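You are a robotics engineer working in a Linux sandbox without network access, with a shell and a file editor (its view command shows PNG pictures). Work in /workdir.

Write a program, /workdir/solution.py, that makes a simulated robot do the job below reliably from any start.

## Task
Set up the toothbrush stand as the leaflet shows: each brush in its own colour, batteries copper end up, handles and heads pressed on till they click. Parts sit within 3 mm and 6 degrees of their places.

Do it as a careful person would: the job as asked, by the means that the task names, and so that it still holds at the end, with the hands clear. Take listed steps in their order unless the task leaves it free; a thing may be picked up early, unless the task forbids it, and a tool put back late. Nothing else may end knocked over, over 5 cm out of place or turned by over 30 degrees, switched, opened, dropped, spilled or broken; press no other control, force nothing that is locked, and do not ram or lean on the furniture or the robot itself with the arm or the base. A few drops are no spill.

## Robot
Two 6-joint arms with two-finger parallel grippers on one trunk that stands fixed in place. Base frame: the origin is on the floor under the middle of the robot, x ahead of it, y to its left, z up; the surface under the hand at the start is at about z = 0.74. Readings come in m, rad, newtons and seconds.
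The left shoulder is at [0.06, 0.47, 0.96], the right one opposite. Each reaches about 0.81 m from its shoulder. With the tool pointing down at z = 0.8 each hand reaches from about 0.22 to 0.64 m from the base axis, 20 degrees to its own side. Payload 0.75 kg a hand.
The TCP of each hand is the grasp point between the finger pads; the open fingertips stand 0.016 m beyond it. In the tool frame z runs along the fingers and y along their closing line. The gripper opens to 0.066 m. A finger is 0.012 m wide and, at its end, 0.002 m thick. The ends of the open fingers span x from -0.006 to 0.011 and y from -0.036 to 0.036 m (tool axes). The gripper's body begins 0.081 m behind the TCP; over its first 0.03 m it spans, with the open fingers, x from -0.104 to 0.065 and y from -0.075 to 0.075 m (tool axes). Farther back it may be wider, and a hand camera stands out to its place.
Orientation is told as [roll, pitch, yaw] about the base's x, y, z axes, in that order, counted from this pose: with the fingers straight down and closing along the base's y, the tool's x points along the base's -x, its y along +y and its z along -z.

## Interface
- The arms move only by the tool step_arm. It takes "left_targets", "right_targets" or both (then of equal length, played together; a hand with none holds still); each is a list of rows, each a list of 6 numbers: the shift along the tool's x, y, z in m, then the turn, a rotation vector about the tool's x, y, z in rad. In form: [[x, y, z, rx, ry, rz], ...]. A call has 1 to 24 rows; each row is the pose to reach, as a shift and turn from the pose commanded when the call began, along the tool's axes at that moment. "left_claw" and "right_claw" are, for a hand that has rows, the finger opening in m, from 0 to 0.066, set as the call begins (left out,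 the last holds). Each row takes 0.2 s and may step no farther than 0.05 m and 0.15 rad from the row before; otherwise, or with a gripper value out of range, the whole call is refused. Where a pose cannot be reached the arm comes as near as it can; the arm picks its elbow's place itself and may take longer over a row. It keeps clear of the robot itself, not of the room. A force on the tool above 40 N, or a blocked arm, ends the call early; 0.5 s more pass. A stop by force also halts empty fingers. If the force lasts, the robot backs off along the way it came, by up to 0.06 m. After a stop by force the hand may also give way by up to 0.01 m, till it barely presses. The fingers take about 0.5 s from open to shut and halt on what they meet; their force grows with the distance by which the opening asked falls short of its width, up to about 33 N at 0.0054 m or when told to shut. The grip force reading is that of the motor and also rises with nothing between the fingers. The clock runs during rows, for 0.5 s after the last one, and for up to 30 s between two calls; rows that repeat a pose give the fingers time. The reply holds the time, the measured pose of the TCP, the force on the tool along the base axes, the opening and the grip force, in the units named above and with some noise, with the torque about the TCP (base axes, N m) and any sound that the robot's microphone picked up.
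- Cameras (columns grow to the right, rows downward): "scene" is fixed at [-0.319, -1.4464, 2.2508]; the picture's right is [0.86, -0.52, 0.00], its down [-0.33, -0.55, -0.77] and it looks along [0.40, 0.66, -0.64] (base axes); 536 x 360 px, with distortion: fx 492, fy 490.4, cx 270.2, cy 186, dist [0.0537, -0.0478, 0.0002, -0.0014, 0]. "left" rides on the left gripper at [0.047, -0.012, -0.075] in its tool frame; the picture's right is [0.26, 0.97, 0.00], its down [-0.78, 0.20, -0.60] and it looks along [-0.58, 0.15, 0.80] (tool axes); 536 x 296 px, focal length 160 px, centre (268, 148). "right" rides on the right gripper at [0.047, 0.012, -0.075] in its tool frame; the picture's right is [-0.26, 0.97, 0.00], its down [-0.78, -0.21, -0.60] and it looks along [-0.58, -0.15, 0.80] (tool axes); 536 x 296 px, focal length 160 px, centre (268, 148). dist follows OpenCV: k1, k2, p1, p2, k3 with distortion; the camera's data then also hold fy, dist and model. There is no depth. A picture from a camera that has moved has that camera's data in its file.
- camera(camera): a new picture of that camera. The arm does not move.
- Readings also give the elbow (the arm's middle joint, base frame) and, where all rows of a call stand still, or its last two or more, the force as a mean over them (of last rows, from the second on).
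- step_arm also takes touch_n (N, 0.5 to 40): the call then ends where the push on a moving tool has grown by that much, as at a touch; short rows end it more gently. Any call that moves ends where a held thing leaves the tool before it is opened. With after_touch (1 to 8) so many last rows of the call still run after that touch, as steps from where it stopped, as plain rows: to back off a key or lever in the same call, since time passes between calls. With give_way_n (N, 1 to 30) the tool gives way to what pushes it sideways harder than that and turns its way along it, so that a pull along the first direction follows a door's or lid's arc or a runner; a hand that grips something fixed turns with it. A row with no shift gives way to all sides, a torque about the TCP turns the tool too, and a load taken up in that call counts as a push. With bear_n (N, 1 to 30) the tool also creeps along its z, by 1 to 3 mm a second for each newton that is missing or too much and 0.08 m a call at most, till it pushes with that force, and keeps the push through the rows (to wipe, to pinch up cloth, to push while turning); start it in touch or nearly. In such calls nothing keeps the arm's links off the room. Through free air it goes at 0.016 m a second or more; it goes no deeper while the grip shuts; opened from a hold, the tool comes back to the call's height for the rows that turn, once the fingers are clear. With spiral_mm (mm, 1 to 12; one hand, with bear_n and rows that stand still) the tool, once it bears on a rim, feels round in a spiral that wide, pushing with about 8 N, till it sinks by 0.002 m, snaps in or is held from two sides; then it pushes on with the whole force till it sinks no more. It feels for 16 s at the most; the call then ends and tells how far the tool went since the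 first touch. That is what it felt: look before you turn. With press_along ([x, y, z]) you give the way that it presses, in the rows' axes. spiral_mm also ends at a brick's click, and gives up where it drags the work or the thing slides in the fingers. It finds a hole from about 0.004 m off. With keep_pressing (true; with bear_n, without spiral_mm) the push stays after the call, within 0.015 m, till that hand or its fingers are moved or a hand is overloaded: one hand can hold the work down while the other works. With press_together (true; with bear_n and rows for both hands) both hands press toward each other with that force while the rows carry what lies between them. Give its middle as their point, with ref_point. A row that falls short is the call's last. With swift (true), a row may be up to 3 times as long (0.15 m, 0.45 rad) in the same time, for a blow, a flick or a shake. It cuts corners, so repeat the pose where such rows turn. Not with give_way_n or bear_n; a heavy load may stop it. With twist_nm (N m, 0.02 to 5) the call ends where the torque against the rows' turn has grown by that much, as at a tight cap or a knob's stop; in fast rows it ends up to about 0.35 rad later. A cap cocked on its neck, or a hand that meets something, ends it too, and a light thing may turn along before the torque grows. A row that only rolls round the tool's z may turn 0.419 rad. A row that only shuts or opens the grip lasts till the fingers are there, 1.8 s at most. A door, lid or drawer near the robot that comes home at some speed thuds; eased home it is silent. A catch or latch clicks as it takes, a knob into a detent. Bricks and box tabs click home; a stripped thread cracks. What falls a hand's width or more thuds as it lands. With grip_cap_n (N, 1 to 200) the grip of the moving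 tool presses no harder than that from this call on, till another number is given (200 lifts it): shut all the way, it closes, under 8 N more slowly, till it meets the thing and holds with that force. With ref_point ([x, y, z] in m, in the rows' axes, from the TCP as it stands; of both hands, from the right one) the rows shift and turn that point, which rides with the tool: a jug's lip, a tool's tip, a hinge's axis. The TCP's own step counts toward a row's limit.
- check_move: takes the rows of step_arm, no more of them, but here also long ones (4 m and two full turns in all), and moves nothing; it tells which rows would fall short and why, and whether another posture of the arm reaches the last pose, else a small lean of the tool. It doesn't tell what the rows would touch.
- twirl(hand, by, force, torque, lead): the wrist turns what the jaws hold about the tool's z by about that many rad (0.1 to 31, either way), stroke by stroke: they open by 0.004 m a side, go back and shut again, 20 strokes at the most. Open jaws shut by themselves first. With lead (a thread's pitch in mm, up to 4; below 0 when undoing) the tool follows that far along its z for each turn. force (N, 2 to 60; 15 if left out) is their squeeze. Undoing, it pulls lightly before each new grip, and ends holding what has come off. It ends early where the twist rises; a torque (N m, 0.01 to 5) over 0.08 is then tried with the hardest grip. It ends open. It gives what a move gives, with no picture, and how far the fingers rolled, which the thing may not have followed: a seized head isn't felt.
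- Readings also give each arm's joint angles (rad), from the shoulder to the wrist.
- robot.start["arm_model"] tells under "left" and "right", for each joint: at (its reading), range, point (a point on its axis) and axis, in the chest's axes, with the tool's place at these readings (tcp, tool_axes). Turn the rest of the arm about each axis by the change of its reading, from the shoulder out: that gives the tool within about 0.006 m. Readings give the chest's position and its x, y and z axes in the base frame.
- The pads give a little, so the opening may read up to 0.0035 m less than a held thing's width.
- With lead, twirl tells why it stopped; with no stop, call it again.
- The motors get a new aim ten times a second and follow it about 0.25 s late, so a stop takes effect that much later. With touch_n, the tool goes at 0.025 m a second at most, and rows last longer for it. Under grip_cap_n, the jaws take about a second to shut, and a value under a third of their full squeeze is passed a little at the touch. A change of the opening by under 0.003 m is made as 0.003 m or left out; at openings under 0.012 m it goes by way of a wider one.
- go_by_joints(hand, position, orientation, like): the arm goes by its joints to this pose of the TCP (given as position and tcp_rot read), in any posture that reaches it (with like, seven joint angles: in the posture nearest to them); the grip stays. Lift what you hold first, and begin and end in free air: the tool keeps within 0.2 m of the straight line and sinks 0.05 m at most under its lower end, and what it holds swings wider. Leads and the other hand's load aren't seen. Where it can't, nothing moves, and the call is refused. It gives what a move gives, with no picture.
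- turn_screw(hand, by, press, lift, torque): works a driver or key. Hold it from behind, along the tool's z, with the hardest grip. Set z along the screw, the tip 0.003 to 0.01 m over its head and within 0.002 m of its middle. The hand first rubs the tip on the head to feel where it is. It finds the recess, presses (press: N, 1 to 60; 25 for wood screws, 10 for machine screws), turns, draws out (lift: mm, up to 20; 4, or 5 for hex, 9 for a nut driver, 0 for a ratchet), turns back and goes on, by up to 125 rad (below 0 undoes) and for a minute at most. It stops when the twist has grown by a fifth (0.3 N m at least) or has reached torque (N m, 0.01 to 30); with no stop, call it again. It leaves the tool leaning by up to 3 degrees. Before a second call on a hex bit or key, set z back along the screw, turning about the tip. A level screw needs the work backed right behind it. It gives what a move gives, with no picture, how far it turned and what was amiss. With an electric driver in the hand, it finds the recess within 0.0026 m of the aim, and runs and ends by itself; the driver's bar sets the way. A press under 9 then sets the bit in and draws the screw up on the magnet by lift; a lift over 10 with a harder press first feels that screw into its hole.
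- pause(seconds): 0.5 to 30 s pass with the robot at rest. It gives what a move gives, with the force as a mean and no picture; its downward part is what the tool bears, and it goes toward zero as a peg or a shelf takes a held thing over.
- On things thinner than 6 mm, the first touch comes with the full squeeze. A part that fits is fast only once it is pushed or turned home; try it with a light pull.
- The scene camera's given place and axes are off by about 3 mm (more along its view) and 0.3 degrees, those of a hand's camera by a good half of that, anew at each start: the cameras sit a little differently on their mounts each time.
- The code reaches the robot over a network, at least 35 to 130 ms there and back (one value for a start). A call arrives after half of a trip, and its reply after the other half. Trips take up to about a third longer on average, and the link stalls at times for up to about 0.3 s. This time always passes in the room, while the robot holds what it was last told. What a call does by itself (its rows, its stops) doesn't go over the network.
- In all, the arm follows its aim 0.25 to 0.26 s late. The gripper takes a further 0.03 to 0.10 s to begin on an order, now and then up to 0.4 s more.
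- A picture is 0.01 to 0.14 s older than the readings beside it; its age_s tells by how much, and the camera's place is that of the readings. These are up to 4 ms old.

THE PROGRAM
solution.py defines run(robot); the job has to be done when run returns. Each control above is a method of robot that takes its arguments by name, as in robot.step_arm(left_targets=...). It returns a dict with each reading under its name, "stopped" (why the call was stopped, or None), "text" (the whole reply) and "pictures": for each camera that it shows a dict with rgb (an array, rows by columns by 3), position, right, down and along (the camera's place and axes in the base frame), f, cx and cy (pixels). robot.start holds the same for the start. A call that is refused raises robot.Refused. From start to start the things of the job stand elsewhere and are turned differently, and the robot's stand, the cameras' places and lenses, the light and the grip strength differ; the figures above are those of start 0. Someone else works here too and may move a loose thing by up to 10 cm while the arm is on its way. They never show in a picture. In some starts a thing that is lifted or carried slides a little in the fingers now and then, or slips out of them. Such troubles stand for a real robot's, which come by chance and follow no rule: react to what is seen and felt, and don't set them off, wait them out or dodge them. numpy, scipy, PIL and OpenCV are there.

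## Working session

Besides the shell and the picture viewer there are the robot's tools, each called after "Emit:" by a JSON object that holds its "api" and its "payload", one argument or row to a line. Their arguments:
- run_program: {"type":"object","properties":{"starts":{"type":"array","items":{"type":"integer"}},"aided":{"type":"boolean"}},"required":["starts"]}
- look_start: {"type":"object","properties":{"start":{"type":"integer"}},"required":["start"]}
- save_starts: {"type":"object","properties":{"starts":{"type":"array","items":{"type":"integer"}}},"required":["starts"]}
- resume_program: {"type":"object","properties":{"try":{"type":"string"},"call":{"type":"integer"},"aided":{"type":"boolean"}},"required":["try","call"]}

Start 0 reads:
time_s: 0.0
left_position: [0.3214, 0.1492, 1.0548]
left_tcp_rot: [0.009, 0.007, 0.0]
left_contact_force: [-0.4, 0.5, -0.2]
left_torque: [0.05, -0.03, -0.03]
left_finger_gap: 0.066
left_grasp_force: 0.1
left_joint angles: [0.887, 0.194, 0.0, 1.337, 0.0, 1.621, 0.887]
left_elbow: [0.134, 0.3801, 1.243]
right_position: [0.3966, -0.1318, 0.955]
right_tcp_rot: [-0.011, 0.009, 0.0]
right_contact_force: [0.5, -0.2, 0.4]
right_torque: [0.0, 0.02, 0.01]
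right_finger_gap: 0.066
right_grasp_force: 0.1
right_joint angles: [0.789, 0.45, 0.0, 1.288, 0.0, 1.417, 0.787]
right_elbow: [0.19, -0.3399, 1.204]
chest position: [0.0001, 0.0, 0.96]
chest axes: [[1.0, -0.0002, 0.0], [0.0002, 1.0, 0.0], [0.0, 0.0, 1.0]]
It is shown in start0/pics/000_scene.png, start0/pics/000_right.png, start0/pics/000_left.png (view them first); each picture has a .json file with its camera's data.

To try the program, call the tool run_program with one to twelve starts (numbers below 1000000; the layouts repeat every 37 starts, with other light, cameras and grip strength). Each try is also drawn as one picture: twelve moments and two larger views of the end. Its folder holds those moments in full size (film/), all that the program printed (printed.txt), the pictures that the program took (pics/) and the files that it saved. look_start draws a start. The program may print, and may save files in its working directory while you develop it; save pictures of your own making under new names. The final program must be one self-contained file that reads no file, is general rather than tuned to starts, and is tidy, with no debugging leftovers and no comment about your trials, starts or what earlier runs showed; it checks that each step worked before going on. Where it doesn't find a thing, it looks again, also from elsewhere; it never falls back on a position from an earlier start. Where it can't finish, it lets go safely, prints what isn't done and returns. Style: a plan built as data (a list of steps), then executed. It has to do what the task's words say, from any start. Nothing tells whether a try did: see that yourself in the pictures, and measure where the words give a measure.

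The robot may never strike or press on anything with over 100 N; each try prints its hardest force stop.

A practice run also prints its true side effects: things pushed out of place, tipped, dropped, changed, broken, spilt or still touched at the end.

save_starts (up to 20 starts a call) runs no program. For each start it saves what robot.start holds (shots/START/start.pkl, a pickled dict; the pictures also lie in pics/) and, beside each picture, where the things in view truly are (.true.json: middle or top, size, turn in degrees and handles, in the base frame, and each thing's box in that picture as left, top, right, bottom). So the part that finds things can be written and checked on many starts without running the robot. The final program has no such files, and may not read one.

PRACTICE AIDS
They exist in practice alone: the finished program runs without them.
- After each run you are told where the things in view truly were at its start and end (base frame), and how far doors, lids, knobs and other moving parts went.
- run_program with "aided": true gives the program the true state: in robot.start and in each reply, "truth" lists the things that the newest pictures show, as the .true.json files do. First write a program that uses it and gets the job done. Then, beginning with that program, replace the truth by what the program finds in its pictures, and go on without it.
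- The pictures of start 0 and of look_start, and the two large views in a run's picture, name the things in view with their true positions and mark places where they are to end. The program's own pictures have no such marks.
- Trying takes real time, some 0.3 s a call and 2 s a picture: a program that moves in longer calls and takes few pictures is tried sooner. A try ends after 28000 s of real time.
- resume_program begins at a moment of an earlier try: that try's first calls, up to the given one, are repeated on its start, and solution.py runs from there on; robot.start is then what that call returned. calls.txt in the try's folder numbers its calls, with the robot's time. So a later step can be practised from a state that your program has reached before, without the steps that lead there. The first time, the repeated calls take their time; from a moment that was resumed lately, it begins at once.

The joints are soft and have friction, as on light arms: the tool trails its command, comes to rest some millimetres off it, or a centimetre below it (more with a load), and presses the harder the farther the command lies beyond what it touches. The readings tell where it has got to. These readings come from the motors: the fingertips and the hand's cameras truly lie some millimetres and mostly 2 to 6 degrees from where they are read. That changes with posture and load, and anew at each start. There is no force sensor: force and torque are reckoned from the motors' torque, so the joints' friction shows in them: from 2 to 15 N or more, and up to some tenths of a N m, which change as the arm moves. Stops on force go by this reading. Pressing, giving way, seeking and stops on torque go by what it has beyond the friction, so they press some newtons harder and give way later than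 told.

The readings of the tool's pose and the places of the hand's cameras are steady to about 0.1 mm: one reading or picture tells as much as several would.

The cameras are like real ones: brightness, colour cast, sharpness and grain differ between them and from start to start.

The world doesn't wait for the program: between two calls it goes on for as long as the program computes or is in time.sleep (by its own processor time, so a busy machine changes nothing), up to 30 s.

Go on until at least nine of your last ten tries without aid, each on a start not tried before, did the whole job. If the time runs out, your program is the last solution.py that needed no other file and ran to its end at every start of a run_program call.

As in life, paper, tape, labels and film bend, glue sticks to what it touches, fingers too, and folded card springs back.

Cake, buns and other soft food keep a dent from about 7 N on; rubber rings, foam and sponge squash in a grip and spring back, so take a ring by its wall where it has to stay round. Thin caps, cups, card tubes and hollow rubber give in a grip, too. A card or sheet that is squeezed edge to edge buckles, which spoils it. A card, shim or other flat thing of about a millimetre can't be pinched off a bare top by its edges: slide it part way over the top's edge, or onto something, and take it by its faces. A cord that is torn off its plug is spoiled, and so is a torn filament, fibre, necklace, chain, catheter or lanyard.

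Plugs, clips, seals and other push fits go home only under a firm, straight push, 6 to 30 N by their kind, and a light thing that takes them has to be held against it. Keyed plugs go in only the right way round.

```bash
cd /workdir; ls -laR . | head -50; cat start0/pics/*.json; nproc; free -g; python3 --version
```

```text
.:
total 16
drwxr-xr-x  4 agent agent 4096 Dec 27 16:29 .
drwxr-xr-x 22 root  root  4096 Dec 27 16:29 ..
drwxr-xr-x  2 agent agent 4096 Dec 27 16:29 pics
drwxr-xr-x  3 agent agent 4096 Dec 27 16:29 start0

./pics:
total 8
drwxr-xr-x 2 agent agent 4096 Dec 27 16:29 .
drwxr-xr-x 4 agent agent 4096 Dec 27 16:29 ..

./start0:
total 12
drwxr-xr-x 3 agent agent 4096 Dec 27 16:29 .
drwxr-xr-x 4 agent agent 4096 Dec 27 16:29 ..
drwxr-xr-x 2 agent agent 4096 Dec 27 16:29 pics

./start0/pics:
total 736
drwxr-xr-x 2 agent agent   4096 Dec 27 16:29 .
drwxr-xr-x 3 agent agent   4096 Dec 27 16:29 ..
-rw-r--r-- 1 agent agent    193 Jan  1  1970 000_left.json
-rw-r--r-- 1 agent agent 231654 Jan  1  1970 000_left.png
-rw-r--r-- 1 agent agent    201 Jan  1  1970 000_right.json
-rw-r--r-- 1 agent agent 212412 Jan  1  1970 000_right.png
-rw-r--r-- 1 agent agent    278 Jan  1  1970 000_scene.json
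-rw-r--r-- 1 agent agent 282725 Jan  1  1970 000_scene.png
{"position": [0.2752, 0.1361, 1.13], "right": [-0.2563, 0.9665, 0.0112], "down": [0.7807, 0.2001, 0.592], "along": [0.57, 0.1606, -0.8058], "f": 159.7, "cx": 268.0, "cy": 148.0, "age_s": 0.015}{"position": [0.3506, -0.1201, 1.0297], "right": [0.2551, 0.9668, -0.0117], "down": [0.7816, -0.1991, 0.5911], "along": [0.5693, -0.1599, -0.8065], "f": 159.7, "cx": 268.0, "cy": 148.0, "age_s": 0.044}{"position": [-0.319, -1.4464, 2.2508], "right": [0.8564, -0.5162, 0.0], "down": [-0.3295, -0.5467, -0.7698], "along": [0.3974, 0.6593, -0.6383], "f": 492.0, "cx": 270.2, "cy": 186.0, "fy": 490.4, "dist": [0.0537, -0.0478, 0.0002, -0.0014, 0], "model": "radial", "age_s": 0.116}2
               total        used        free      shared  buff/cache   available
Mem:               3           0           3           0           0           3
Swap:              0           0           0
Python 3.13.15
```

View /workdir/start0/pics/000_scene.png

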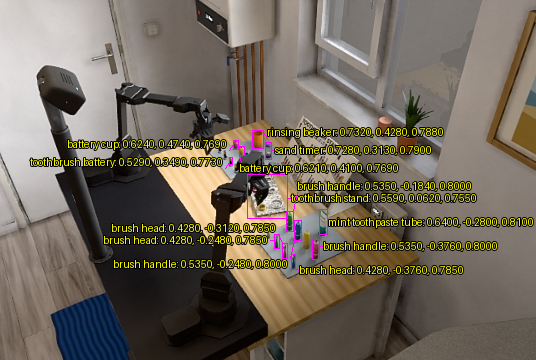

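View /workdir/start0/pics/000_right.png

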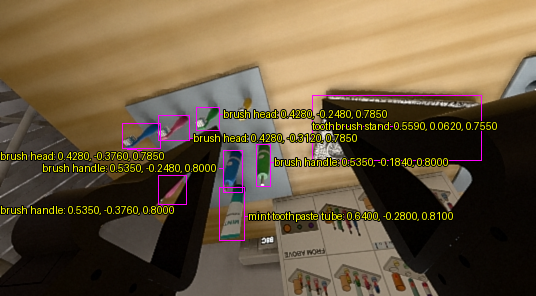

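View /workdir/start0/pics/000_left.png

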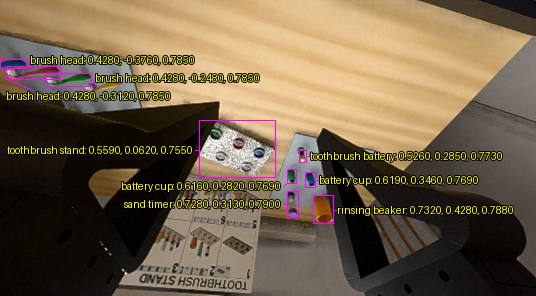

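Emit:
{"api": "save_starts", "payload": {
  "starts": [0,1,2,3,4,5,6,7,8,9,10,11,12,13,14,15,16,17,18,19]
}}

```text
shots/0: start.pkl, pics/000_scene.true.json, pics/000_right.true.json, pics/000_left.true.json
shots/1: start.pkl, pics/000_scene.true.json, pics/000_right.true.json, pics/000_left.true.json
shots/2: start.pkl, pics/000_scene.true.json, pics/000_right.true.json, pics/000_left.true.json
shots/3: start.pkl, pics/000_scene.true.json, pics/000_right.true.json, pics/000_left.true.json
shots/4: start.pkl, pics/000_scene.true.json, pics/000_right.true.json, pics/000_left.true.json
shots/5: start.pkl, pics/000_scene.true.json, pics/000_right.true.json, pics/000_left.true.json
shots/6: start.pkl, pics/000_scene.true.json, pics/000_right.true.json, pics/000_left.true.json
shots/7: start.pkl, pics/000_scene.true.json, pics/000_right.true.json, pics/000_left.true.json
shots/8: start.pkl, pics/000_scene.true.json, pics/000_right.true.json, pics/000_left.true.json
shots/9: start.pkl, pics/000_scene.true.json, pics/000_right.true.json, pics/000_left.true.json
shots/10: start.pkl, pics/000_scene.true.json, pics/000_right.true.json, pics/000_left.true.json
shots/11: start.pkl, pics/000_scene.true.json, pics/000_right.true.json, pics/000_left.true.json
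shots/12: start.pkl, pics/000_scene.true.json, pics/000_right.true.json, pics/000_left.true.json
shots/13: start.pkl, pics/000_scene.true.json, pics/000_right.true.json, pics/000_left.true.json
shots/14: start.pkl, pics/000_scene.true.json, pics/000_right.true.json, pics/000_left.true.json
shots/15: start.pkl, pics/000_scene.true.json, pics/000_right.true.json, pics/000_left.true.json
shots/16: start.pkl, pics/000_scene.true.json, pics/000_right.true.json, pics/000_left.true.json
shots/17: start.pkl, pics/000_scene.true.json, pics/000_right.true.json, pics/000_left.true.json
shots/18: start.pkl, pics/000_scene.true.json, pics/000_right.true.json, pics/000_left.true.json
shots/19: start.pkl, pics/000_scene.true.json, pics/000_right.true.json, pics/000_left.true.json
```

Emit:
{"api": "look_start", "payload": {
  "start": 1
}}

```text
time_s: 0.0
left_position: [0.4322, 0.2476, 0.9767]
left_tcp_rot: [0.007, 0.01, 0.0]
left_contact_force: [-0.8, 0.1, 0.1]
left_torque: [-0.01, -0.04, -0.02]
left_finger_gap: 0.0659
left_grasp_force: 0.1
left_joint angles: [0.539, 0.284, 0.0, 1.47, 0.0, 1.401, 0.538]
left_elbow: [0.181, 0.3969, 1.231]
right_position: [0.3297, -0.1289, 0.9842]
right_tcp_rot: [-0.011, 0.005, 0.002]
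right_contact_force: [-0.9, -0.7, -0.2]
right_torque: [0.05, -0.02, 0.03]
right_finger_gap: 0.0659
right_grasp_force: 0.1
right_joint angles: [0.902, 0.284, 0.0, 1.445, -0.002, 1.426, 0.901]
right_elbow: [0.1471, -0.3591, 1.2309]
chest position: [-0.0002, 0.0001, 0.96]
chest axes: [[1.0, 0.0, 0.0], [0.0, 1.0, 0.0], [0.0, 0.0, 1.0]]
pictures: runs/002_start1/pics/000_scene.png, runs/002_start1/pics/000_right.png, runs/002_start1/pics/000_left.png
```

```bash
cd /workdir; ls shots/0 shots/0/pics; python3 -c "
import json
for c in ['scene','left','right']:
    d=json.load(open(f'shots/0/pics/000_{c}.true.json'))
    print(c, type(d))
    for x in (d if isinstance(d,list) else d.items()): print('  ',x)
import pickle
s=pickle.load(open('shots/0/start.pkl','rb'))
for k,v in s.items():
    if k!='pictures': print(k,':',v)
for c,p in s['pictures'].items():
    print(c,{k:(v if k!='rgb' else v.shape) for k,v in p.items()})
"; pip list 2>/dev/null
```

```text
shots/0:
pics
start.pkl

shots/0/pics:
000_left.json
000_left.png
000_left.true.json
000_right.json
000_right.png
000_right.true.json
000_scene.json
000_scene.png
000_scene.true.json
scene <class 'dict'>
   ('time_s', 0.0)
   ('things', [{'name': 'toothbrush stand', 'centre': [0.559, 0.062, 0.755], 'size': [0.27, 0.136, 0.031], 'yaw': -107.0, 'tilt': 0, 'foot_top_z': [0.74, 0.771], 'box': [247, 174, 287, 218]}, {'name': 'sand timer', 'centre': [0.728, 0.313, 0.79], 'size': [0.03, 0.03, 0.085], 'yaw': -92.0, 'tilt': 0, 'foot_top_z': [0.748, 0.833], 'box': [265, 142, 271, 159]}, {'name': 'mint toothpaste tube', 'centre': [0.64, -0.28, 0.81], 'size': [0.042, 0.028, 0.125], 'yaw': -90.0, 'tilt': 0, 'foot_top_z': [0.748, 0.873], 'box': [319, 209, 327, 234]}, {'name': 'rinsing beaker', 'centre': [0.732, 0.428, 0.788], 'size': [0.056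, 0.056, 0.081], 'yaw': -92.0, 'tilt': 0, 'foot_top_z': [0.748, 0.829], 'box': [252, 130, 263, 148]}, {'name': 'battery cup', 'centre': [0.619, 0.346, 0.769], 'size': [0.025, 0.025, 0.043], 'yaw': -92.0, 'tilt': 0, 'foot_top_z': [0.748, 0.791]}, {'name': 'battery cup', 'centre': [0.624, 0.474, 0.769], 'size': [0.025, 0.025, 0.043], 'yaw': -92.0, 'tilt': 0, 'foot_top_z': [0.748, 0.791], 'box': [233, 140, 238, 149]}, {'name': 'battery cup', 'centre': [0.616, 0.282, 0.769], 'size': [0.025, 0.025, 0.043], 'yaw': -92.0, 'tilt': 0, 'foot_top_z': [0.748, 0.791]}, {'name': 'toothbrush battery', 'centre': [0.529, 0.349, 0.773], 'size': [0.014, 0.014, 0.05], 'yaw': -92.0, 'tilt': 0, 'foot_top_z': [0.748, 0.798], 'box': [229, 157, 232, 164]}, {'name': 'battery cup', 'centre': [0.621, 0.41, 0.769], 'size': [0.025, 0.025, 0.043], 'yaw': -92.0, 'tilt': 0, 'foot_top_z': [0.748, 0.791], 'box': [239, 146, 244, 155]}, {'name': 'toothbrush battery', 'centre': [0.526, 0.285, 0.773], 'size': [0.014, 0.014, 0.05], 'yaw': -92.0, 'tilt': 0, 'foot_top_z': [0.748, 0.798]}, {'name': 'brush handle', 'centre': [0.535, -0.248, 0.8], 'size': [0.025, 0.025, 0.104], 'yaw': -90.0, 'tilt': 0, 'foot_top_z': [0.748, 0.852], 'box': [294, 220, 301, 240]}, {'name': 'brush head', 'centre': [0.428, -0.376, 0.785], 'size': [0.014, 0.018, 0.075], 'yaw': -90.0, 'tilt': 0, 'foot_top_z': [0.748, 0.823], 'box': [291, 254, 295, 269]}, {'name': 'brush handle', 'centre': [0.535, -0.376, 0.8], 'size': [0.025, 0.025, 0.104], 'yaw': -90.0, 'tilt': 0, 'foot_top_z': [0.748, 0.852], 'box': [312, 239, 319, 259]}, {'name': 'brush head', 'centre': [0.428, -0.312, 0.785], 'size': [0.014, 0.018, 0.075], 'yaw': -90.0, 'tilt': 0, 'foot_top_z': [0.748, 0.823], 'box': [282, 243, 287, 258]}, {'name': 'brush handle', 'centre': [0.535, -0.184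, 0.8], 'size': [0.025, 0.025, 0.104], 'yaw': -90.0, 'tilt': 0, 'foot_top_z': [0.748, 0.852], 'box': [286, 211, 293, 231]}, {'name': 'brush head', 'centre': [0.428, -0.248, 0.785], 'size': [0.014, 0.018, 0.075], 'yaw': -90.0, 'tilt': 0, 'foot_top_z': [0.748, 0.823], 'box': [274, 234, 279, 248]}])
left <class 'dict'>
   ('time_s', 0.0)
   ('things', [{'name': 'toothbrush stand', 'centre': [0.559, 0.062, 0.755], 'size': [0.27, 0.136, 0.031], 'yaw': -107.0, 'tilt': 0, 'foot_top_z': [0.74, 0.771], 'box': [199, 120, 275, 177]}, {'name': 'sand timer', 'centre': [0.728, 0.313, 0.79], 'size': [0.03, 0.03, 0.085], 'yaw': -92.0, 'tilt': 0, 'foot_top_z': [0.748, 0.833], 'box': [287, 191, 298, 217]}, {'name': 'mint toothpaste tube', 'centre': [0.64, -0.28, 0.81], 'size': [0.042, 0.028, 0.125], 'yaw': -90.0, 'tilt': 0, 'foot_top_z': [0.748, 0.873]}, {'name': 'rinsing beaker', 'centre': [0.732, 0.428, 0.788], 'size': [0.056, 0.056, 0.081], 'yaw': -92.0, 'tilt': 0, 'foot_top_z': [0.748, 0.829], 'box': [313, 195, 333, 223]}, {'name': 'battery cup', 'centre': [0.619, 0.346, 0.769], 'size': [0.025, 0.025, 0.043], 'yaw': -92.0, 'tilt': 0, 'foot_top_z': [0.748, 0.791], 'box': [305, 172, 315, 187]}, {'name': 'battery cup', 'centre': [0.624, 0.474, 0.769], 'size': [0.025, 0.025, 0.043], 'yaw': -92.0, 'tilt': 0, 'foot_top_z': [0.748, 0.791]}, {'name': 'battery cup', 'centre': [0.616, 0.282, 0.769], 'size': [0.025, 0.025, 0.043], 'yaw': -92.0, 'tilt': 0, 'foot_top_z': [0.748, 0.791], 'box': [287, 169, 296, 183]}, {'name': 'toothbrush battery', 'centre': [0.529, 0.349, 0.773], 'size': [0.014, 0.014, 0.05], 'yaw': -92.0, 'tilt': 0, 'foot_top_z': [0.748, 0.798]}, {'name': 'battery cup', 'centre': [0.621, 0.41, 0.769], 'size': [0.025, 0.025, 0.043], 'yaw': -92.0, 'tilt': 0, 'foot_top_z': [0.748, 0.791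]}, {'name': 'toothbrush battery', 'centre': [0.526, 0.285, 0.773], 'size': [0.014, 0.014, 0.05], 'yaw': -92.0, 'tilt': 0, 'foot_top_z': [0.748, 0.798], 'box': [299, 150, 306, 162]}, {'name': 'brush handle', 'centre': [0.535, -0.248, 0.8], 'size': [0.025, 0.025, 0.104], 'yaw': -90.0, 'tilt': 0, 'foot_top_z': [0.748, 0.852]}, {'name': 'brush head', 'centre': [0.428, -0.376, 0.785], 'size': [0.014, 0.018, 0.075], 'yaw': -90.0, 'tilt': 0, 'foot_top_z': [0.748, 0.823], 'box': [0, 59, 26, 68]}, {'name': 'brush handle', 'centre': [0.535, -0.376, 0.8], 'size': [0.025, 0.025, 0.104], 'yaw': -90.0, 'tilt': 0, 'foot_top_z': [0.748, 0.852]}, {'name': 'brush head', 'centre': [0.428, -0.312, 0.785], 'size': [0.014, 0.018, 0.075], 'yaw': -90.0, 'tilt': 0, 'foot_top_z': [0.748, 0.823], 'box': [6, 66, 60, 79]}, {'name': 'brush handle', 'centre': [0.535, -0.184, 0.8], 'size': [0.025, 0.025, 0.104], 'yaw': -90.0, 'tilt': 0, 'foot_top_z': [0.748, 0.852]}, {'name': 'brush head', 'centre': [0.428, -0.248, 0.785], 'size': [0.014, 0.018, 0.075], 'yaw': -90.0, 'tilt': 0, 'foot_top_z': [0.748, 0.823], 'box': [46, 73, 91, 86]}])
right <class 'dict'>
   ('time_s', 0.0)
   ('things', [{'name': 'toothbrush stand', 'centre': [0.559, 0.062, 0.755], 'size': [0.27, 0.136, 0.031], 'yaw': -107.0, 'tilt': 0, 'foot_top_z': [0.74, 0.771], 'box': [312, 95, 481, 160]}, {'name': 'sand timer', 'centre': [0.728, 0.313, 0.79], 'size': [0.03, 0.03, 0.085], 'yaw': -92.0, 'tilt': 0, 'foot_top_z': [0.748, 0.833]}, {'name': 'mint toothpaste tube', 'centre': [0.64, -0.28, 0.81], 'size': [0.042, 0.028, 0.125], 'yaw': -90.0, 'tilt': 0, 'foot_top_z': [0.748, 0.873], 'box': [219, 187, 244, 240]}, {'name': 'rinsing beaker', 'centre': [0.732, 0.428, 0.788], 'size': [0.056, 0.056, 0.081], 'yaw': -92.0, 'tilt': 0, 'foot_top_z':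 [0.748, 0.829]}, {'name': 'battery cup', 'centre': [0.619, 0.346, 0.769], 'size': [0.025, 0.025, 0.043], 'yaw': -92.0, 'tilt': 0, 'foot_top_z': [0.748, 0.791]}, {'name': 'battery cup', 'centre': [0.624, 0.474, 0.769], 'size': [0.025, 0.025, 0.043], 'yaw': -92.0, 'tilt': 0, 'foot_top_z': [0.748, 0.791]}, {'name': 'battery cup', 'centre': [0.616, 0.282, 0.769], 'size': [0.025, 0.025, 0.043], 'yaw': -92.0, 'tilt': 0, 'foot_top_z': [0.748, 0.791]}, {'name': 'toothbrush battery', 'centre': [0.529, 0.349, 0.773], 'size': [0.014, 0.014, 0.05], 'yaw': -92.0, 'tilt': 0, 'foot_top_z': [0.748, 0.798]}, {'name': 'battery cup', 'centre': [0.621, 0.41, 0.769], 'size': [0.025, 0.025, 0.043], 'yaw': -92.0, 'tilt': 0, 'foot_top_z': [0.748, 0.791]}, {'name': 'toothbrush battery', 'centre': [0.526, 0.285, 0.773], 'size': [0.014, 0.014, 0.05], 'yaw': -92.0, 'tilt': 0, 'foot_top_z': [0.748, 0.798]}, {'name': 'brush handle', 'centre': [0.535, -0.248, 0.8], 'size': [0.025, 0.025, 0.104], 'yaw': -90.0, 'tilt': 0, 'foot_top_z': [0.748, 0.852], 'box': [223, 150, 242, 192]}, {'name': 'brush head', 'centre': [0.428, -0.376, 0.785], 'size': [0.014, 0.018, 0.075], 'yaw': -90.0, 'tilt': 0, 'foot_top_z': [0.748, 0.823], 'box': [122, 123, 160, 148]}, {'name': 'brush handle', 'centre': [0.535, -0.376, 0.8], 'size': [0.025, 0.025, 0.104], 'yaw': -90.0, 'tilt': 0, 'foot_top_z': [0.748, 0.852], 'box': [158, 175, 186, 204]}, {'name': 'brush head', 'centre': [0.428, -0.312, 0.785], 'size': [0.014, 0.018, 0.075], 'yaw': -90.0, 'tilt': 0, 'foot_top_z': [0.748, 0.823], 'box': [158, 115, 189, 140]}, {'name': 'brush handle', 'centre': [0.535, -0.184, 0.8], 'size': [0.025, 0.025, 0.104], 'yaw': -90.0, 'tilt': 0, 'foot_top_z': [0.748, 0.852], 'box': [256, 144, 270, 186]}, {'name': 'brush head', 'centre': [0.428, -0.248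, 0.785], 'size': [0.014, 0.018, 0.075], 'yaw': -90.0, 'tilt': 0, 'foot_top_z': [0.748, 0.823], 'box': [196, 107, 219, 130]}])
stopped : None
text : time_s: 0.0
left_position: [0.3214, 0.1492, 1.0548]
left_tcp_rot: [0.009, 0.007, 0.0]
left_contact_force: [-0.4, 0.5, -0.2]
left_torque: [0.05, -0.03, -0.03]
left_finger_gap: 0.066
left_grasp_force: 0.1
left_joint angles: [0.887, 0.194, 0.0, 1.337, 0.0, 1.621, 0.887]
left_elbow: [0.134, 0.3801, 1.243]
right_position: [0.3966, -0.1318, 0.955]
right_tcp_rot: [-0.011, 0.009, 0.0]
right_contact_force: [0.5, -0.2, 0.4]
right_torque: [0.0, 0.02, 0.01]
right_finger_gap: 0.066
right_grasp_force: 0.1
right_joint angles: [0.789, 0.45, 0.0, 1.288, 0.0, 1.417, 0.787]
right_elbow: [0.19, -0.3399, 1.204]
chest position: [0.0001, 0.0, 0.96]
chest axes: [[1.0, -0.0002, 0.0], [0.0002, 1.0, 0.0], [0.0, 0.0, 1.0]]
time_s : 0.0
left_position : [0.3214, 0.1492, 1.0548]
left_tcp_rot : [0.009, 0.007, 0.0]
left_contact_force : [-0.4, 0.5, -0.2]
left_torque : [0.05, -0.03, -0.03]
left_finger_gap : 0.066
left_grasp_force : 0.1
left_joint angles : [0.887, 0.194, 0.0, 1.337, 0.0, 1.621, 0.887]
left_elbow : [0.134, 0.3801, 1.243]
right_position : [0.3966, -0.1318, 0.955]
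right_tcp_rot : [-0.011, 0.009, 0.0]
right_contact_force : [0.5, -0.2, 0.4]
right_torque : [0.0, 0.02, 0.01]
right_finger_gap : 0.066
right_grasp_force : 0.1
right_joint angles : [0.789, 0.45, 0.0, 1.288, 0.0, 1.417, 0.787]
right_elbow : [0.19, -0.3399, 1.204]
chest position : [0.0001, 0.0, 0.96]
chest axes : [[1.0, -0.0002, 0.0], [0.0002, 1.0, 0.0], [0.0, 0.0, 1.0]]
arm_model : {'left': {'at': [0.88715, 0.19426, 0.0, 1.33762, 0.00052, 1.62159, 0.88593], 'range': [[-3.05433, 3.05433], [-1.81514, 1.22173], [0.0, 0.0], [0.03491, 3.10669], [-3.05433, 3.05433], [-1.8326, 2.19911], [-3.05433, 3.05433]], 'point': [[0.06, 0.47, -0.0481], [0.06, 0.47, 0.0], [0.06, 0.47, 0.0], [0.1335, 0.3798, 0.2829], [0.2597, 0.2249, 0.2907], [0.3228, 0.1474, 0.2946], [0.322, 0.1483, 0.1898]], 'axis': [[0.0, 0.0, -1.0], [0.7753, 0.6316, 0.0], [0.0, 0.0, 0.0], [0.7753, 0.6316, 0.0], [-0.6311, 0.7747, -0.039], [0.7753, 0.6315, -0.0005], [0.0079, -0.0089, 0.9999]], 'slides': [False, False, False, False, False, False, False], 'tcp': [0.3213, 0.1492, 0.0948], 'tool_axes': [[-1.0, 0.0006, 0.0071], [0.0006, 1.0, 0.0089], [-0.0071, 0.0089, -0.9999]]}, 'right': {'at': [0.78802, 0.44977, 0.0, 1.28735, -0.0007, 1.41791, 0.78714], 'range': [[-3.05433, 3.05433], [-1.81514, 1.22173], [0.0, 0.0], [0.03491, 3.10669], [-3.05433, 3.05433], [-1.8326, 2.19911], [-3.05433, 3.05433]], 'point': [[0.06, -0.47, -0.048], [0.06, -0.47, 0.0], [0.06, -0.47, 0.0], [0.1898, -0.3395, 0.2443], [0.3289, -0.1997, 0.2112], [0.3984, -0.1297, 0.1946], [0.3975, -0.1308, 0.0899]], 'axis': [[0.0, 0.0, 1.0], [-0.709, 0.7052, 0.0], [0.0, 0.0, 0.0], [-0.709, 0.7052, 0.0], [0.6955, 0.6992, -0.1656], [-0.7091, 0.7051, -0.0007], [-0.009, -0.01, -0.9999]], 'slides': [False, False, False, False, False, False, False], 'tcp': [0.3967, -0.1317,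 -0.0051], 'tool_axes': [[-1.0, -0.0001, 0.0082], [-0.0002, 1.0, -0.01], [-0.0082, -0.01, -0.9999]]}}
scene {'position': array([-0.319 , -1.4464,  2.2508]), 'right': array([ 0.8564, -0.5162,  0.    ]), 'down': array([-0.3295, -0.5467, -0.7698]), 'along': array([ 0.3974,  0.6593, -0.6383]), 'f': 492.0, 'cx': 270.2, 'cy': 186.0, 'fy': 490.4, 'dist': array([ 0.0537, -0.0478,  0.0002, -0.0014,  0.    ]), 'model': 'radial', 'age_s': 0.116, 'rgb': (360, 536, 3)}
right {'position': array([ 0.3506, -0.1201,  1.0297]), 'right': array([ 0.2551,  0.9668, -0.0117]), 'down': array([ 0.7816, -0.1991,  0.5911]), 'along': array([ 0.5693, -0.1599, -0.8065]), 'f': 159.7, 'cx': 268.0, 'cy': 148.0, 'age_s': 0.044, 'rgb': (296, 536, 3)}
left {'position': array([0.2752, 0.1361, 1.13  ]), 'right': array([-0.2563,  0.9665,  0.0112]), 'down': array([0.7807, 0.2001, 0.592 ]), 'along': array([ 0.57  ,  0.1606, -0.8058]), 'f': 159.7, 'cx': 268.0, 'cy': 148.0, 'age_s': 0.015, 'rgb': (296, 536, 3)}
```

View /workdir/runs/002_start1/pics/000_scene.png

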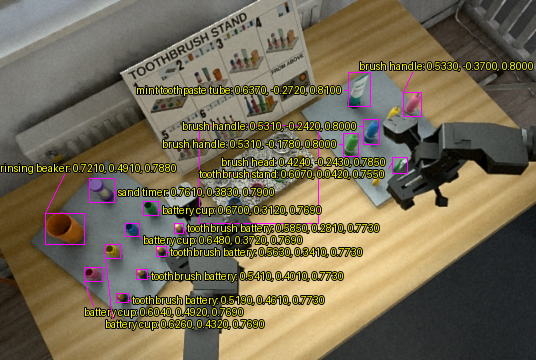

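```bash
cd /workdir; mkdir -p v; cat > up.py <<'E'
import sys,cv2,numpy as np
# up.py out scale [x0 y0 x1 y1] files...
def up(f,s,box=None):
    im=cv2.imread(f)
    if box: im=im[box[1]:box[3],box[0]:box[2]]
    return cv2.resize(im,None,fx=s,fy=s,interpolation=cv2.INTER_CUBIC)
if __name__=='__main__':
    out=sys.argv[1]; s=float(sys.argv[2]); a=sys.argv[3:]
    box=None
    if a[0].isdigit(): box=list(map(int,a[:4])); a=a[4:]
    ims=[up(f,s,box) for f in a]
    n=len(ims); c=1 if n==1 else (2 if n<=6 else 3 if n<=12 else 4)
    H=max(i.shape[0] for i in ims);W=max(i.shape[1] for i in ims)
    r=(n+c-1)//c
    o=np.zeros((H*r,W*c,3),np.uint8)
    for k,i in enumerate(ims):
        o[k//c*H:k//c*H+i.shape[0],k%c*W:k%c*W+i.shape[1]]=i
        if n>1: cv2.putText(o,a[k].split('/')[-3][-8:]+'/'+a[k].split('/')[-1][:-4],(k%c*W+3,k//c*H+12),0,0.4,(0,255,255),1)
    cv2.imwrite(out,o)
E
python3 up.py v/a.png 3 shots/1/pics/000_scene.png; python3 up.py v/b.png 1 shots/{2,3,4,5,6,7,8,9,10,11,12,13}/pics/000_scene.png
```

```text
(no output)
```

View /workdir/v/a.png

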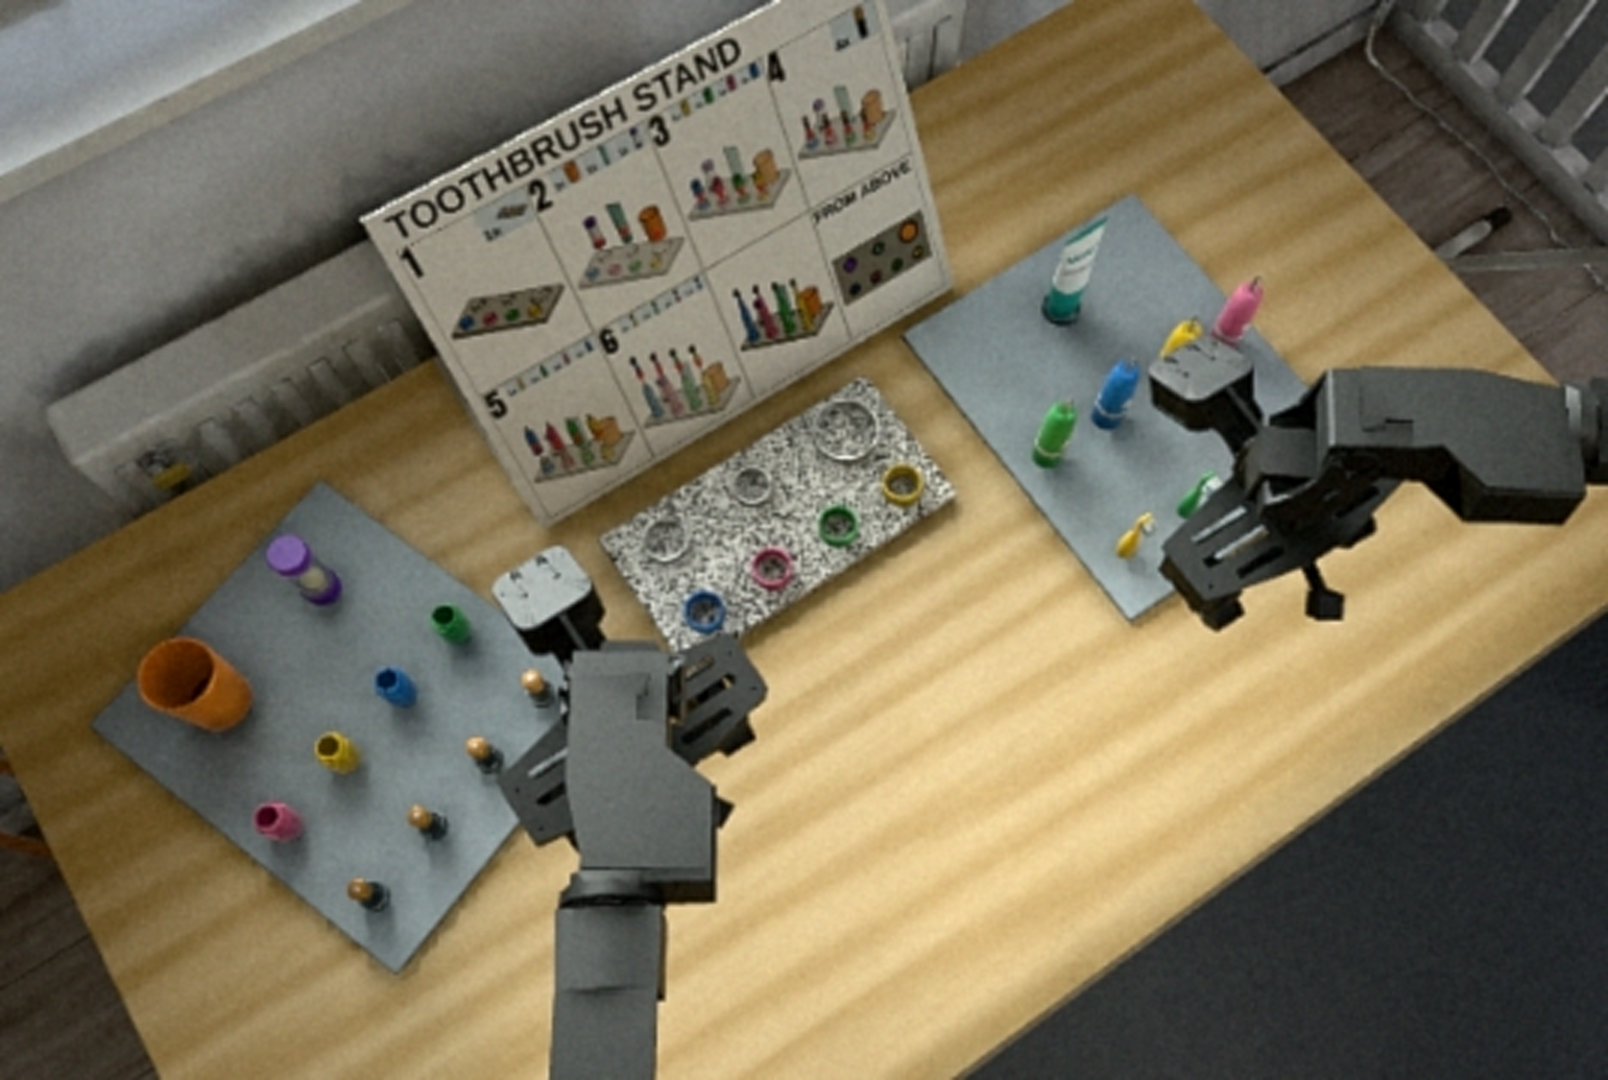

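View /workdir/v/b.png

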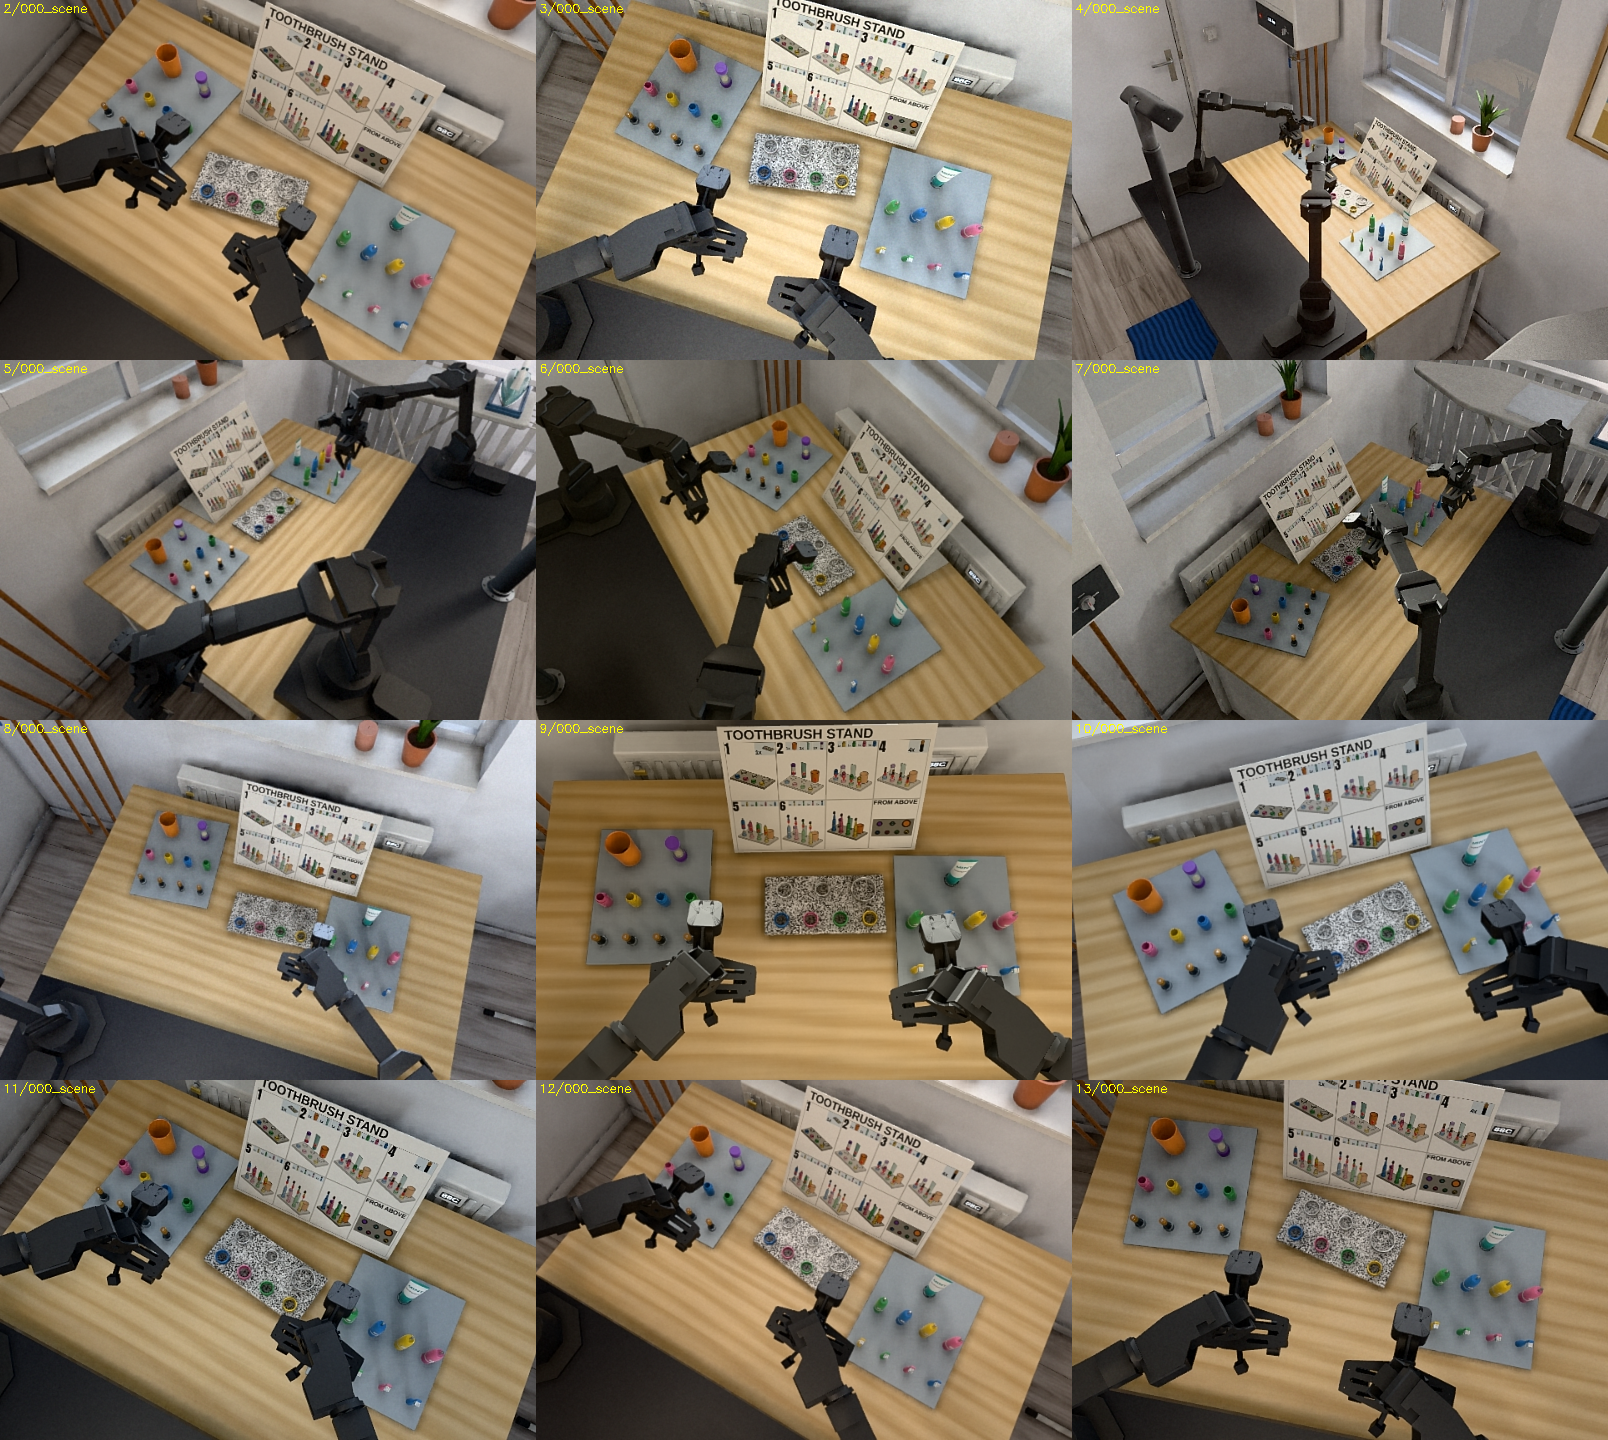

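Emit:
{"api": "save_starts", "payload": {
  "starts": [20,21,22,23,24,25,26,27,28,29,30,31,32,33,34,35,36]
}}

```text
shots/20: start.pkl, pics/000_scene.true.json, pics/000_right.true.json, pics/000_left.true.json
shots/21: start.pkl, pics/000_scene.true.json, pics/000_right.true.json, pics/000_left.true.json
shots/22: start.pkl, pics/000_scene.true.json, pics/000_right.true.json, pics/000_left.true.json
shots/23: start.pkl, pics/000_scene.true.json, pics/000_right.true.json, pics/000_left.true.json
shots/24: start.pkl, pics/000_scene.true.json, pics/000_right.true.json, pics/000_left.true.json
shots/25: start.pkl, pics/000_scene.true.json, pics/000_right.true.json, pics/000_left.true.json
shots/26: start.pkl, pics/000_scene.true.json, pics/000_right.true.json, pics/000_left.true.json
shots/27: start.pkl, pics/000_scene.true.json, pics/000_right.true.json, pics/000_left.true.json
shots/28: start.pkl, pics/000_scene.true.json, pics/000_right.true.json, pics/000_left.true.json
shots/29: start.pkl, pics/000_scene.true.json, pics/000_right.true.json, pics/000_left.true.json
shots/30: start.pkl, pics/000_scene.true.json, pics/000_right.true.json, pics/000_left.true.json
shots/31: start.pkl, pics/000_scene.true.json, pics/000_right.true.json, pics/000_left.true.json
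shots/32: start.pkl, pics/000_scene.true.json, pics/000_right.true.json, pics/000_left.true.json
shots/33: start.pkl, pics/000_scene.true.json, pics/000_right.true.json, pics/000_left.true.json
shots/34: start.pkl, pics/000_scene.true.json, pics/000_right.true.json, pics/000_left.true.json
shots/35: start.pkl, pics/000_scene.true.json, pics/000_right.true.json, pics/000_left.true.json
shots/36: start.pkl, pics/000_scene.true.json, pics/000_right.true.json, pics/000_left.true.json
```

```bash
cd /workdir; cat > tr.py <<'E'
import json,pickle,numpy as np
def things(s):
    T={}
    for c in ['scene','left','right']:
        for t in json.load(open(f'shots/{s}/pics/000_{c}.true.json'))['things']:
            T[(t['name'],tuple(t['centre']))]=t
    return list(T.values())
if __name__=='__main__':
  for s in range(37):
    T=things(s); st=pickle.load(open(f'shots/{s}/start.pkl','rb'))
    g=lambda n:[t for t in T if n in t['name']]
    f=lambda n:' '.join('%.3f %.3f %.3f %4d'%(*t['centre'],t['yaw']) for t in g(n)[:1])
    print(s,len(T),'stand',f('stand'),'| bk',f('beaker'),'| tube',f('tube'),'|',np.round(st['left_position'],2),np.round(st['right_position'],2),np.round(st['pictures']['scene']['position'],2),st['pictures']['scene']['f'],st['pictures']['left']['f'])
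  print({(t['name'],tuple(t['size'])) for s in range(37) for t in things(s)})
E
python3 tr.py
```

```text
0 16 stand 0.559 0.062 0.755 -107 | bk 0.732 0.428 0.788  -92 | tube 0.640 -0.280 0.810  -90 | [0.32 0.15 1.05] [ 0.4  -0.13  0.96] [-0.32 -1.45  2.25] 492.0 159.7
1 16 stand 0.607 0.042 0.755  -89 | bk 0.721 0.491 0.788  -70 | tube 0.637 -0.272 0.810  -89 | [0.43 0.25 0.98] [ 0.33 -0.13  0.98] [0.25 0.26 1.81] 454.7 159.7
2 16 stand 0.536 0.069 0.755  -78 | bk 0.727 0.429 0.788  -98 | tube 0.640 -0.280 0.810  -90 | [0.38 0.17 0.99] [ 0.34 -0.09  1.  ] [ 0.26 -0.15  1.79] 443.2 159.7
3 16 stand 0.587 0.050 0.755  -80 | bk 0.761 0.426 0.788 -100 | tube 0.640 -0.280 0.810  -90 | [0.32 0.15 1.01] [ 0.28 -0.07  1.08] [ 0.29 -0.04  1.81] 436.2 159.7
4 16 stand 0.562 0.061 0.755  -80 | bk 0.763 0.471 0.788  -89 | tube 0.640 -0.280 0.810  -90 | [0.42 0.26 0.98] [ 0.34 -0.09  1.01] [-0.45 -1.32  2.3 ] 492.0 159.7
5 16 stand 0.574 0.048 0.755  -95 | bk 0.756 0.445 0.788  -89 | tube 0.640 -0.280 0.810  -90 | [0.3  0.74 1.  ] [ 0.34 -0.08  1.01] [0.06 0.79 1.66] 322.0 159.7
6 16 stand 0.559 0.034 0.755  -86 | bk 0.716 0.496 0.788  -69 | tube 0.640 -0.280 0.810  -90 | [0.27 0.11 1.08] [ 0.33 -0.12  0.98] [ 0.14 -0.61  1.97] 467.0 159.7
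7 16 stand 0.593 0.044 0.755  -99 | bk 0.713 0.490 0.788  -71 | tube 0.640 -0.280 0.810  -90 | [0.37 0.2  1.04] [ 0.28 -0.09  1.06] [-0.08  1.04  2.18] 492.0 159.7
8 16 stand 0.552 0.026 0.755  -87 | bk 0.761 0.446 0.788  -85 | tube 0.632 -0.263 0.810  -89 | [0.31 0.74 1.06] [ 0.33 -0.13  1.03] [ 0.06 -0.12  2.23] 492.0 159.7
9 16 stand 0.577 0.004 0.755  -90 | bk 0.701 0.447 0.788  -91 | tube 0.631 -0.287 0.810  -92 | [0.37 0.2  1.01] [ 0.33 -0.14  1.06] [0.27 0.05 1.82] 492.0 159.7
10 16 stand 0.543 0.013 0.755  -79 | bk 0.745 0.470 0.788  -78 | tube 0.640 -0.280 0.810  -90 | [0.36 0.21 1.06] [ 0.27 -0.11  1.06] [0.18 0.18 1.8 ] 487.5 159.7
11 16 stand 0.554 0.038 0.755  -99 | bk 0.733 0.418 0.788  -95 | tube 0.640 -0.280 0.810  -90 | [0.39 0.21 1.  ] [ 0.39 -0.15  0.95] [ 0.28 -0.13  1.79] 461.4 159.7
12 16 stand 0.578 0.054 0.755 -100 | bk 0.710 0.467 0.788  -89 | tube 0.640 -0.280 0.810  -90 | [0.4  0.27 0.98] [ 0.34 -0.1   1.  ] [ 0.24 -0.14  1.79] 410.5 159.7
13 16 stand 0.591 0.046 0.755 -104 | bk 0.737 0.475 0.788  -85 | tube 0.640 -0.280 0.810  -90 | [0.32 0.15 1.01] [ 0.28 -0.09  1.07] [ 0.28 -0.01  1.83] 492.0 159.7
14 16 stand 0.587 0.053 0.755 -104 | bk 0.703 0.424 0.788  -87 | tube 0.640 -0.280 0.810  -90 | [0.36 0.22 1.02] [ 0.38 -0.16  0.99] [0.26 0.23 1.78] 449.1 159.7
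15 16 stand 0.549 0.032 0.755  -96 | bk 0.756 0.465 0.788  -81 | tube 0.640 -0.280 0.810  -90 | [0.31 0.74 1.07] [ 0.28 -0.07  0.95] [ 0.09 -0.61  1.52] 396.3 159.7
16 16 stand 0.585 0.020 0.755  -96 | bk 0.712 0.451 0.788  -81 | tube 0.640 -0.280 0.810  -90 | [0.26 0.13 1.08] [ 0.34 -0.09  1.  ] [ 0.22 -0.09  1.8 ] 492.0 159.7
17 16 stand 0.538 0.050 0.755  -73 | bk 0.703 0.472 0.788  -80 | tube 0.640 -0.280 0.810  -90 | [0.32 0.15 1.01] [ 0.35 -0.07  1.02] [ 0.26 -0.12  1.81] 392.0 159.7
18 16 stand 0.550 0.041 0.755 -104 | bk 0.714 0.448 0.788  -84 | tube 0.640 -0.280 0.810  -90 | [0.33 0.14 1.06] [ 0.33 -0.12  1.04] [0.12 0.7  1.45] 418.0 159.7
19 16 stand 0.601 0.030 0.755  -88 | bk 0.703 0.461 0.788  -87 | tube 0.640 -0.280 0.810  -90 | [0.33 0.14 1.03] [ 0.34 -0.08  1.01] [ 0.1  -0.11  2.12] 492.0 159.7
20 16 stand 0.555 0.054 0.755  -83 | bk 0.712 0.497 0.788  -75 | tube 0.631 -0.271 0.810  -91 | [0.37 0.19 1.02] [ 0.28 -0.07  1.04] [-0.02 -0.61  1.88] 492.0 159.7
21 16 stand 0.584 0.054 0.755  -95 | bk 0.745 0.454 0.788  -87 | tube 0.630 -0.277 0.810  -93 | [0.32 0.16 1.05] [ 0.34 -0.11  1.05] [0.29 0.01 1.82] 492.0 159.7
22 16 stand 0.534 0.068 0.755  -94 | bk 0.739 0.479 0.788  -80 | tube 0.640 -0.280 0.810  -90 | [0.37 0.25 1.04] [ 0.28 -0.06  1.05] [0.24 0.01 1.82] 492.0 159.7
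23 16 stand 0.567 0.042 0.755  -75 | bk 0.705 0.456 0.788  -89 | tube 0.640 -0.280 0.810  -90 | [0.41 0.23 1.  ] [ 0.33 -0.13  1.06] [ 0.29 -0.71  1.39] 365.1 159.7
24 16 stand 0.554 0.043 0.755  -73 | bk 0.741 0.451 0.788  -93 | tube 0.626 -0.281 0.810  -92 | [0.32 0.14 1.04] [ 0.33 -0.14  1.04] [ 0.09 -0.18  2.11] 492.0 159.7
25 16 stand 0.573 0.066 0.755  -84 | bk 0.694 0.482 0.788  -81 | tube 0.633 -0.253 0.810  -89 | [0.34 0.24 1.08] [ 0.34 -0.1   1.03] [ 0.25 -0.15  1.79] 427.3 159.7
26 16 stand 0.578 0.016 0.755  -94 | bk 0.706 0.438 0.788  -85 | tube 0.640 -0.280 0.810  -90 | [0.32 0.15 1.03] [ 0.28 -0.09  1.08] [ 0.14 -0.62  1.44] 386.0 159.7
27 16 stand 0.545 0.081 0.755  -89 | bk 0.707 0.463 0.788  -84 | tube 0.640 -0.280 0.810  -90 | [0.32 0.15 1.03] [ 0.34 -0.1   0.99] [ 0.1  -0.07  2.13] 492.0 159.7
28 16 stand 0.554 0.027 0.755 -110 | bk 0.755 0.468 0.788  -88 | tube 0.633 -0.283 0.810  -93 | [0.39 0.26 1.  ] [ 0.28 -0.07  1.05] [ 0.29 -0.47  1.65] 331.6 159.7
29 16 stand 0.537 0.042 0.755  -79 | bk 0.766 0.444 0.788  -97 | tube 0.636 -0.276 0.810  -92 | [0.37 0.2  1.01] [ 0.28 -0.08  1.07] [0.27 0.   1.81] 491.5 159.7
30 16 stand 0.556 0.030 0.755  -72 | bk 0.749 0.481 0.788  -83 | tube 0.635 -0.274 0.810  -90 | [0.32 0.15 1.03] [ 0.28 -0.07  1.07] [0.14 0.11 2.16] 492.0 159.7
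31 16 stand 0.602 0.023 0.755  -98 | bk 0.742 0.464 0.788  -84 | tube 0.640 -0.280 0.810  -90 | [0.31 0.74 1.05] [ 0.38 -0.16  0.98] [0.16 0.31 1.93] 492.0 159.7
32 16 stand 0.586 0.066 0.755 -104 | bk 0.716 0.504 0.788  -69 | tube 0.635 -0.275 0.810  -91 | [0.31 0.17 1.05] [ 0.34 -0.08  1.02] [ 0.21 -0.39  1.68] 346.7 159.7
33 16 stand 0.597 0.026 0.755 -102 | bk 0.736 0.470 0.788  -75 | tube 0.633 -0.282 0.810  -92 | [0.39 0.24 1.05] [ 0.27 -0.1   1.06] [ 0.26 -0.07  1.82] 447.6 159.7
34 16 stand 0.579 0.029 0.755 -101 | bk 0.751 0.441 0.788  -91 | tube 0.640 -0.280 0.810  -90 | [0.37 0.19 1.01] [ 0.33 -0.13  1.05] [ 0.15 -0.22  2.11] 492.0 159.7
35 16 stand 0.574 0.047 0.755  -83 | bk 0.740 0.442 0.788  -84 | tube 0.640 -0.280 0.810  -90 | [0.32 0.15 1.04] [ 0.27 -0.11  1.07] [ 0.1  -0.56  1.48] 387.6 159.7
36 16 stand 0.569 0.054 0.755 -112 | bk 0.708 0.467 0.788  -78 | tube 0.633 -0.252 0.810  -89 | [0.36 0.21 1.05] [ 0.33 -0.12  1.02] [ 0.24 -0.39  1.68] 354.9 159.7
{('brush head', (0.014, 0.018, 0.075)), ('mint toothpaste tube', (0.042, 0.028, 0.125)), ('sand timer', (0.03, 0.03, 0.085)), ('battery cup', (0.025, 0.025, 0.043)), ('brush handle', (0.025, 0.025, 0.104)), ('rinsing beaker', (0.056, 0.056, 0.081)), ('toothbrush stand', (0.27, 0.136, 0.031)), ('toothbrush battery', (0.014, 0.014, 0.05))}
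```

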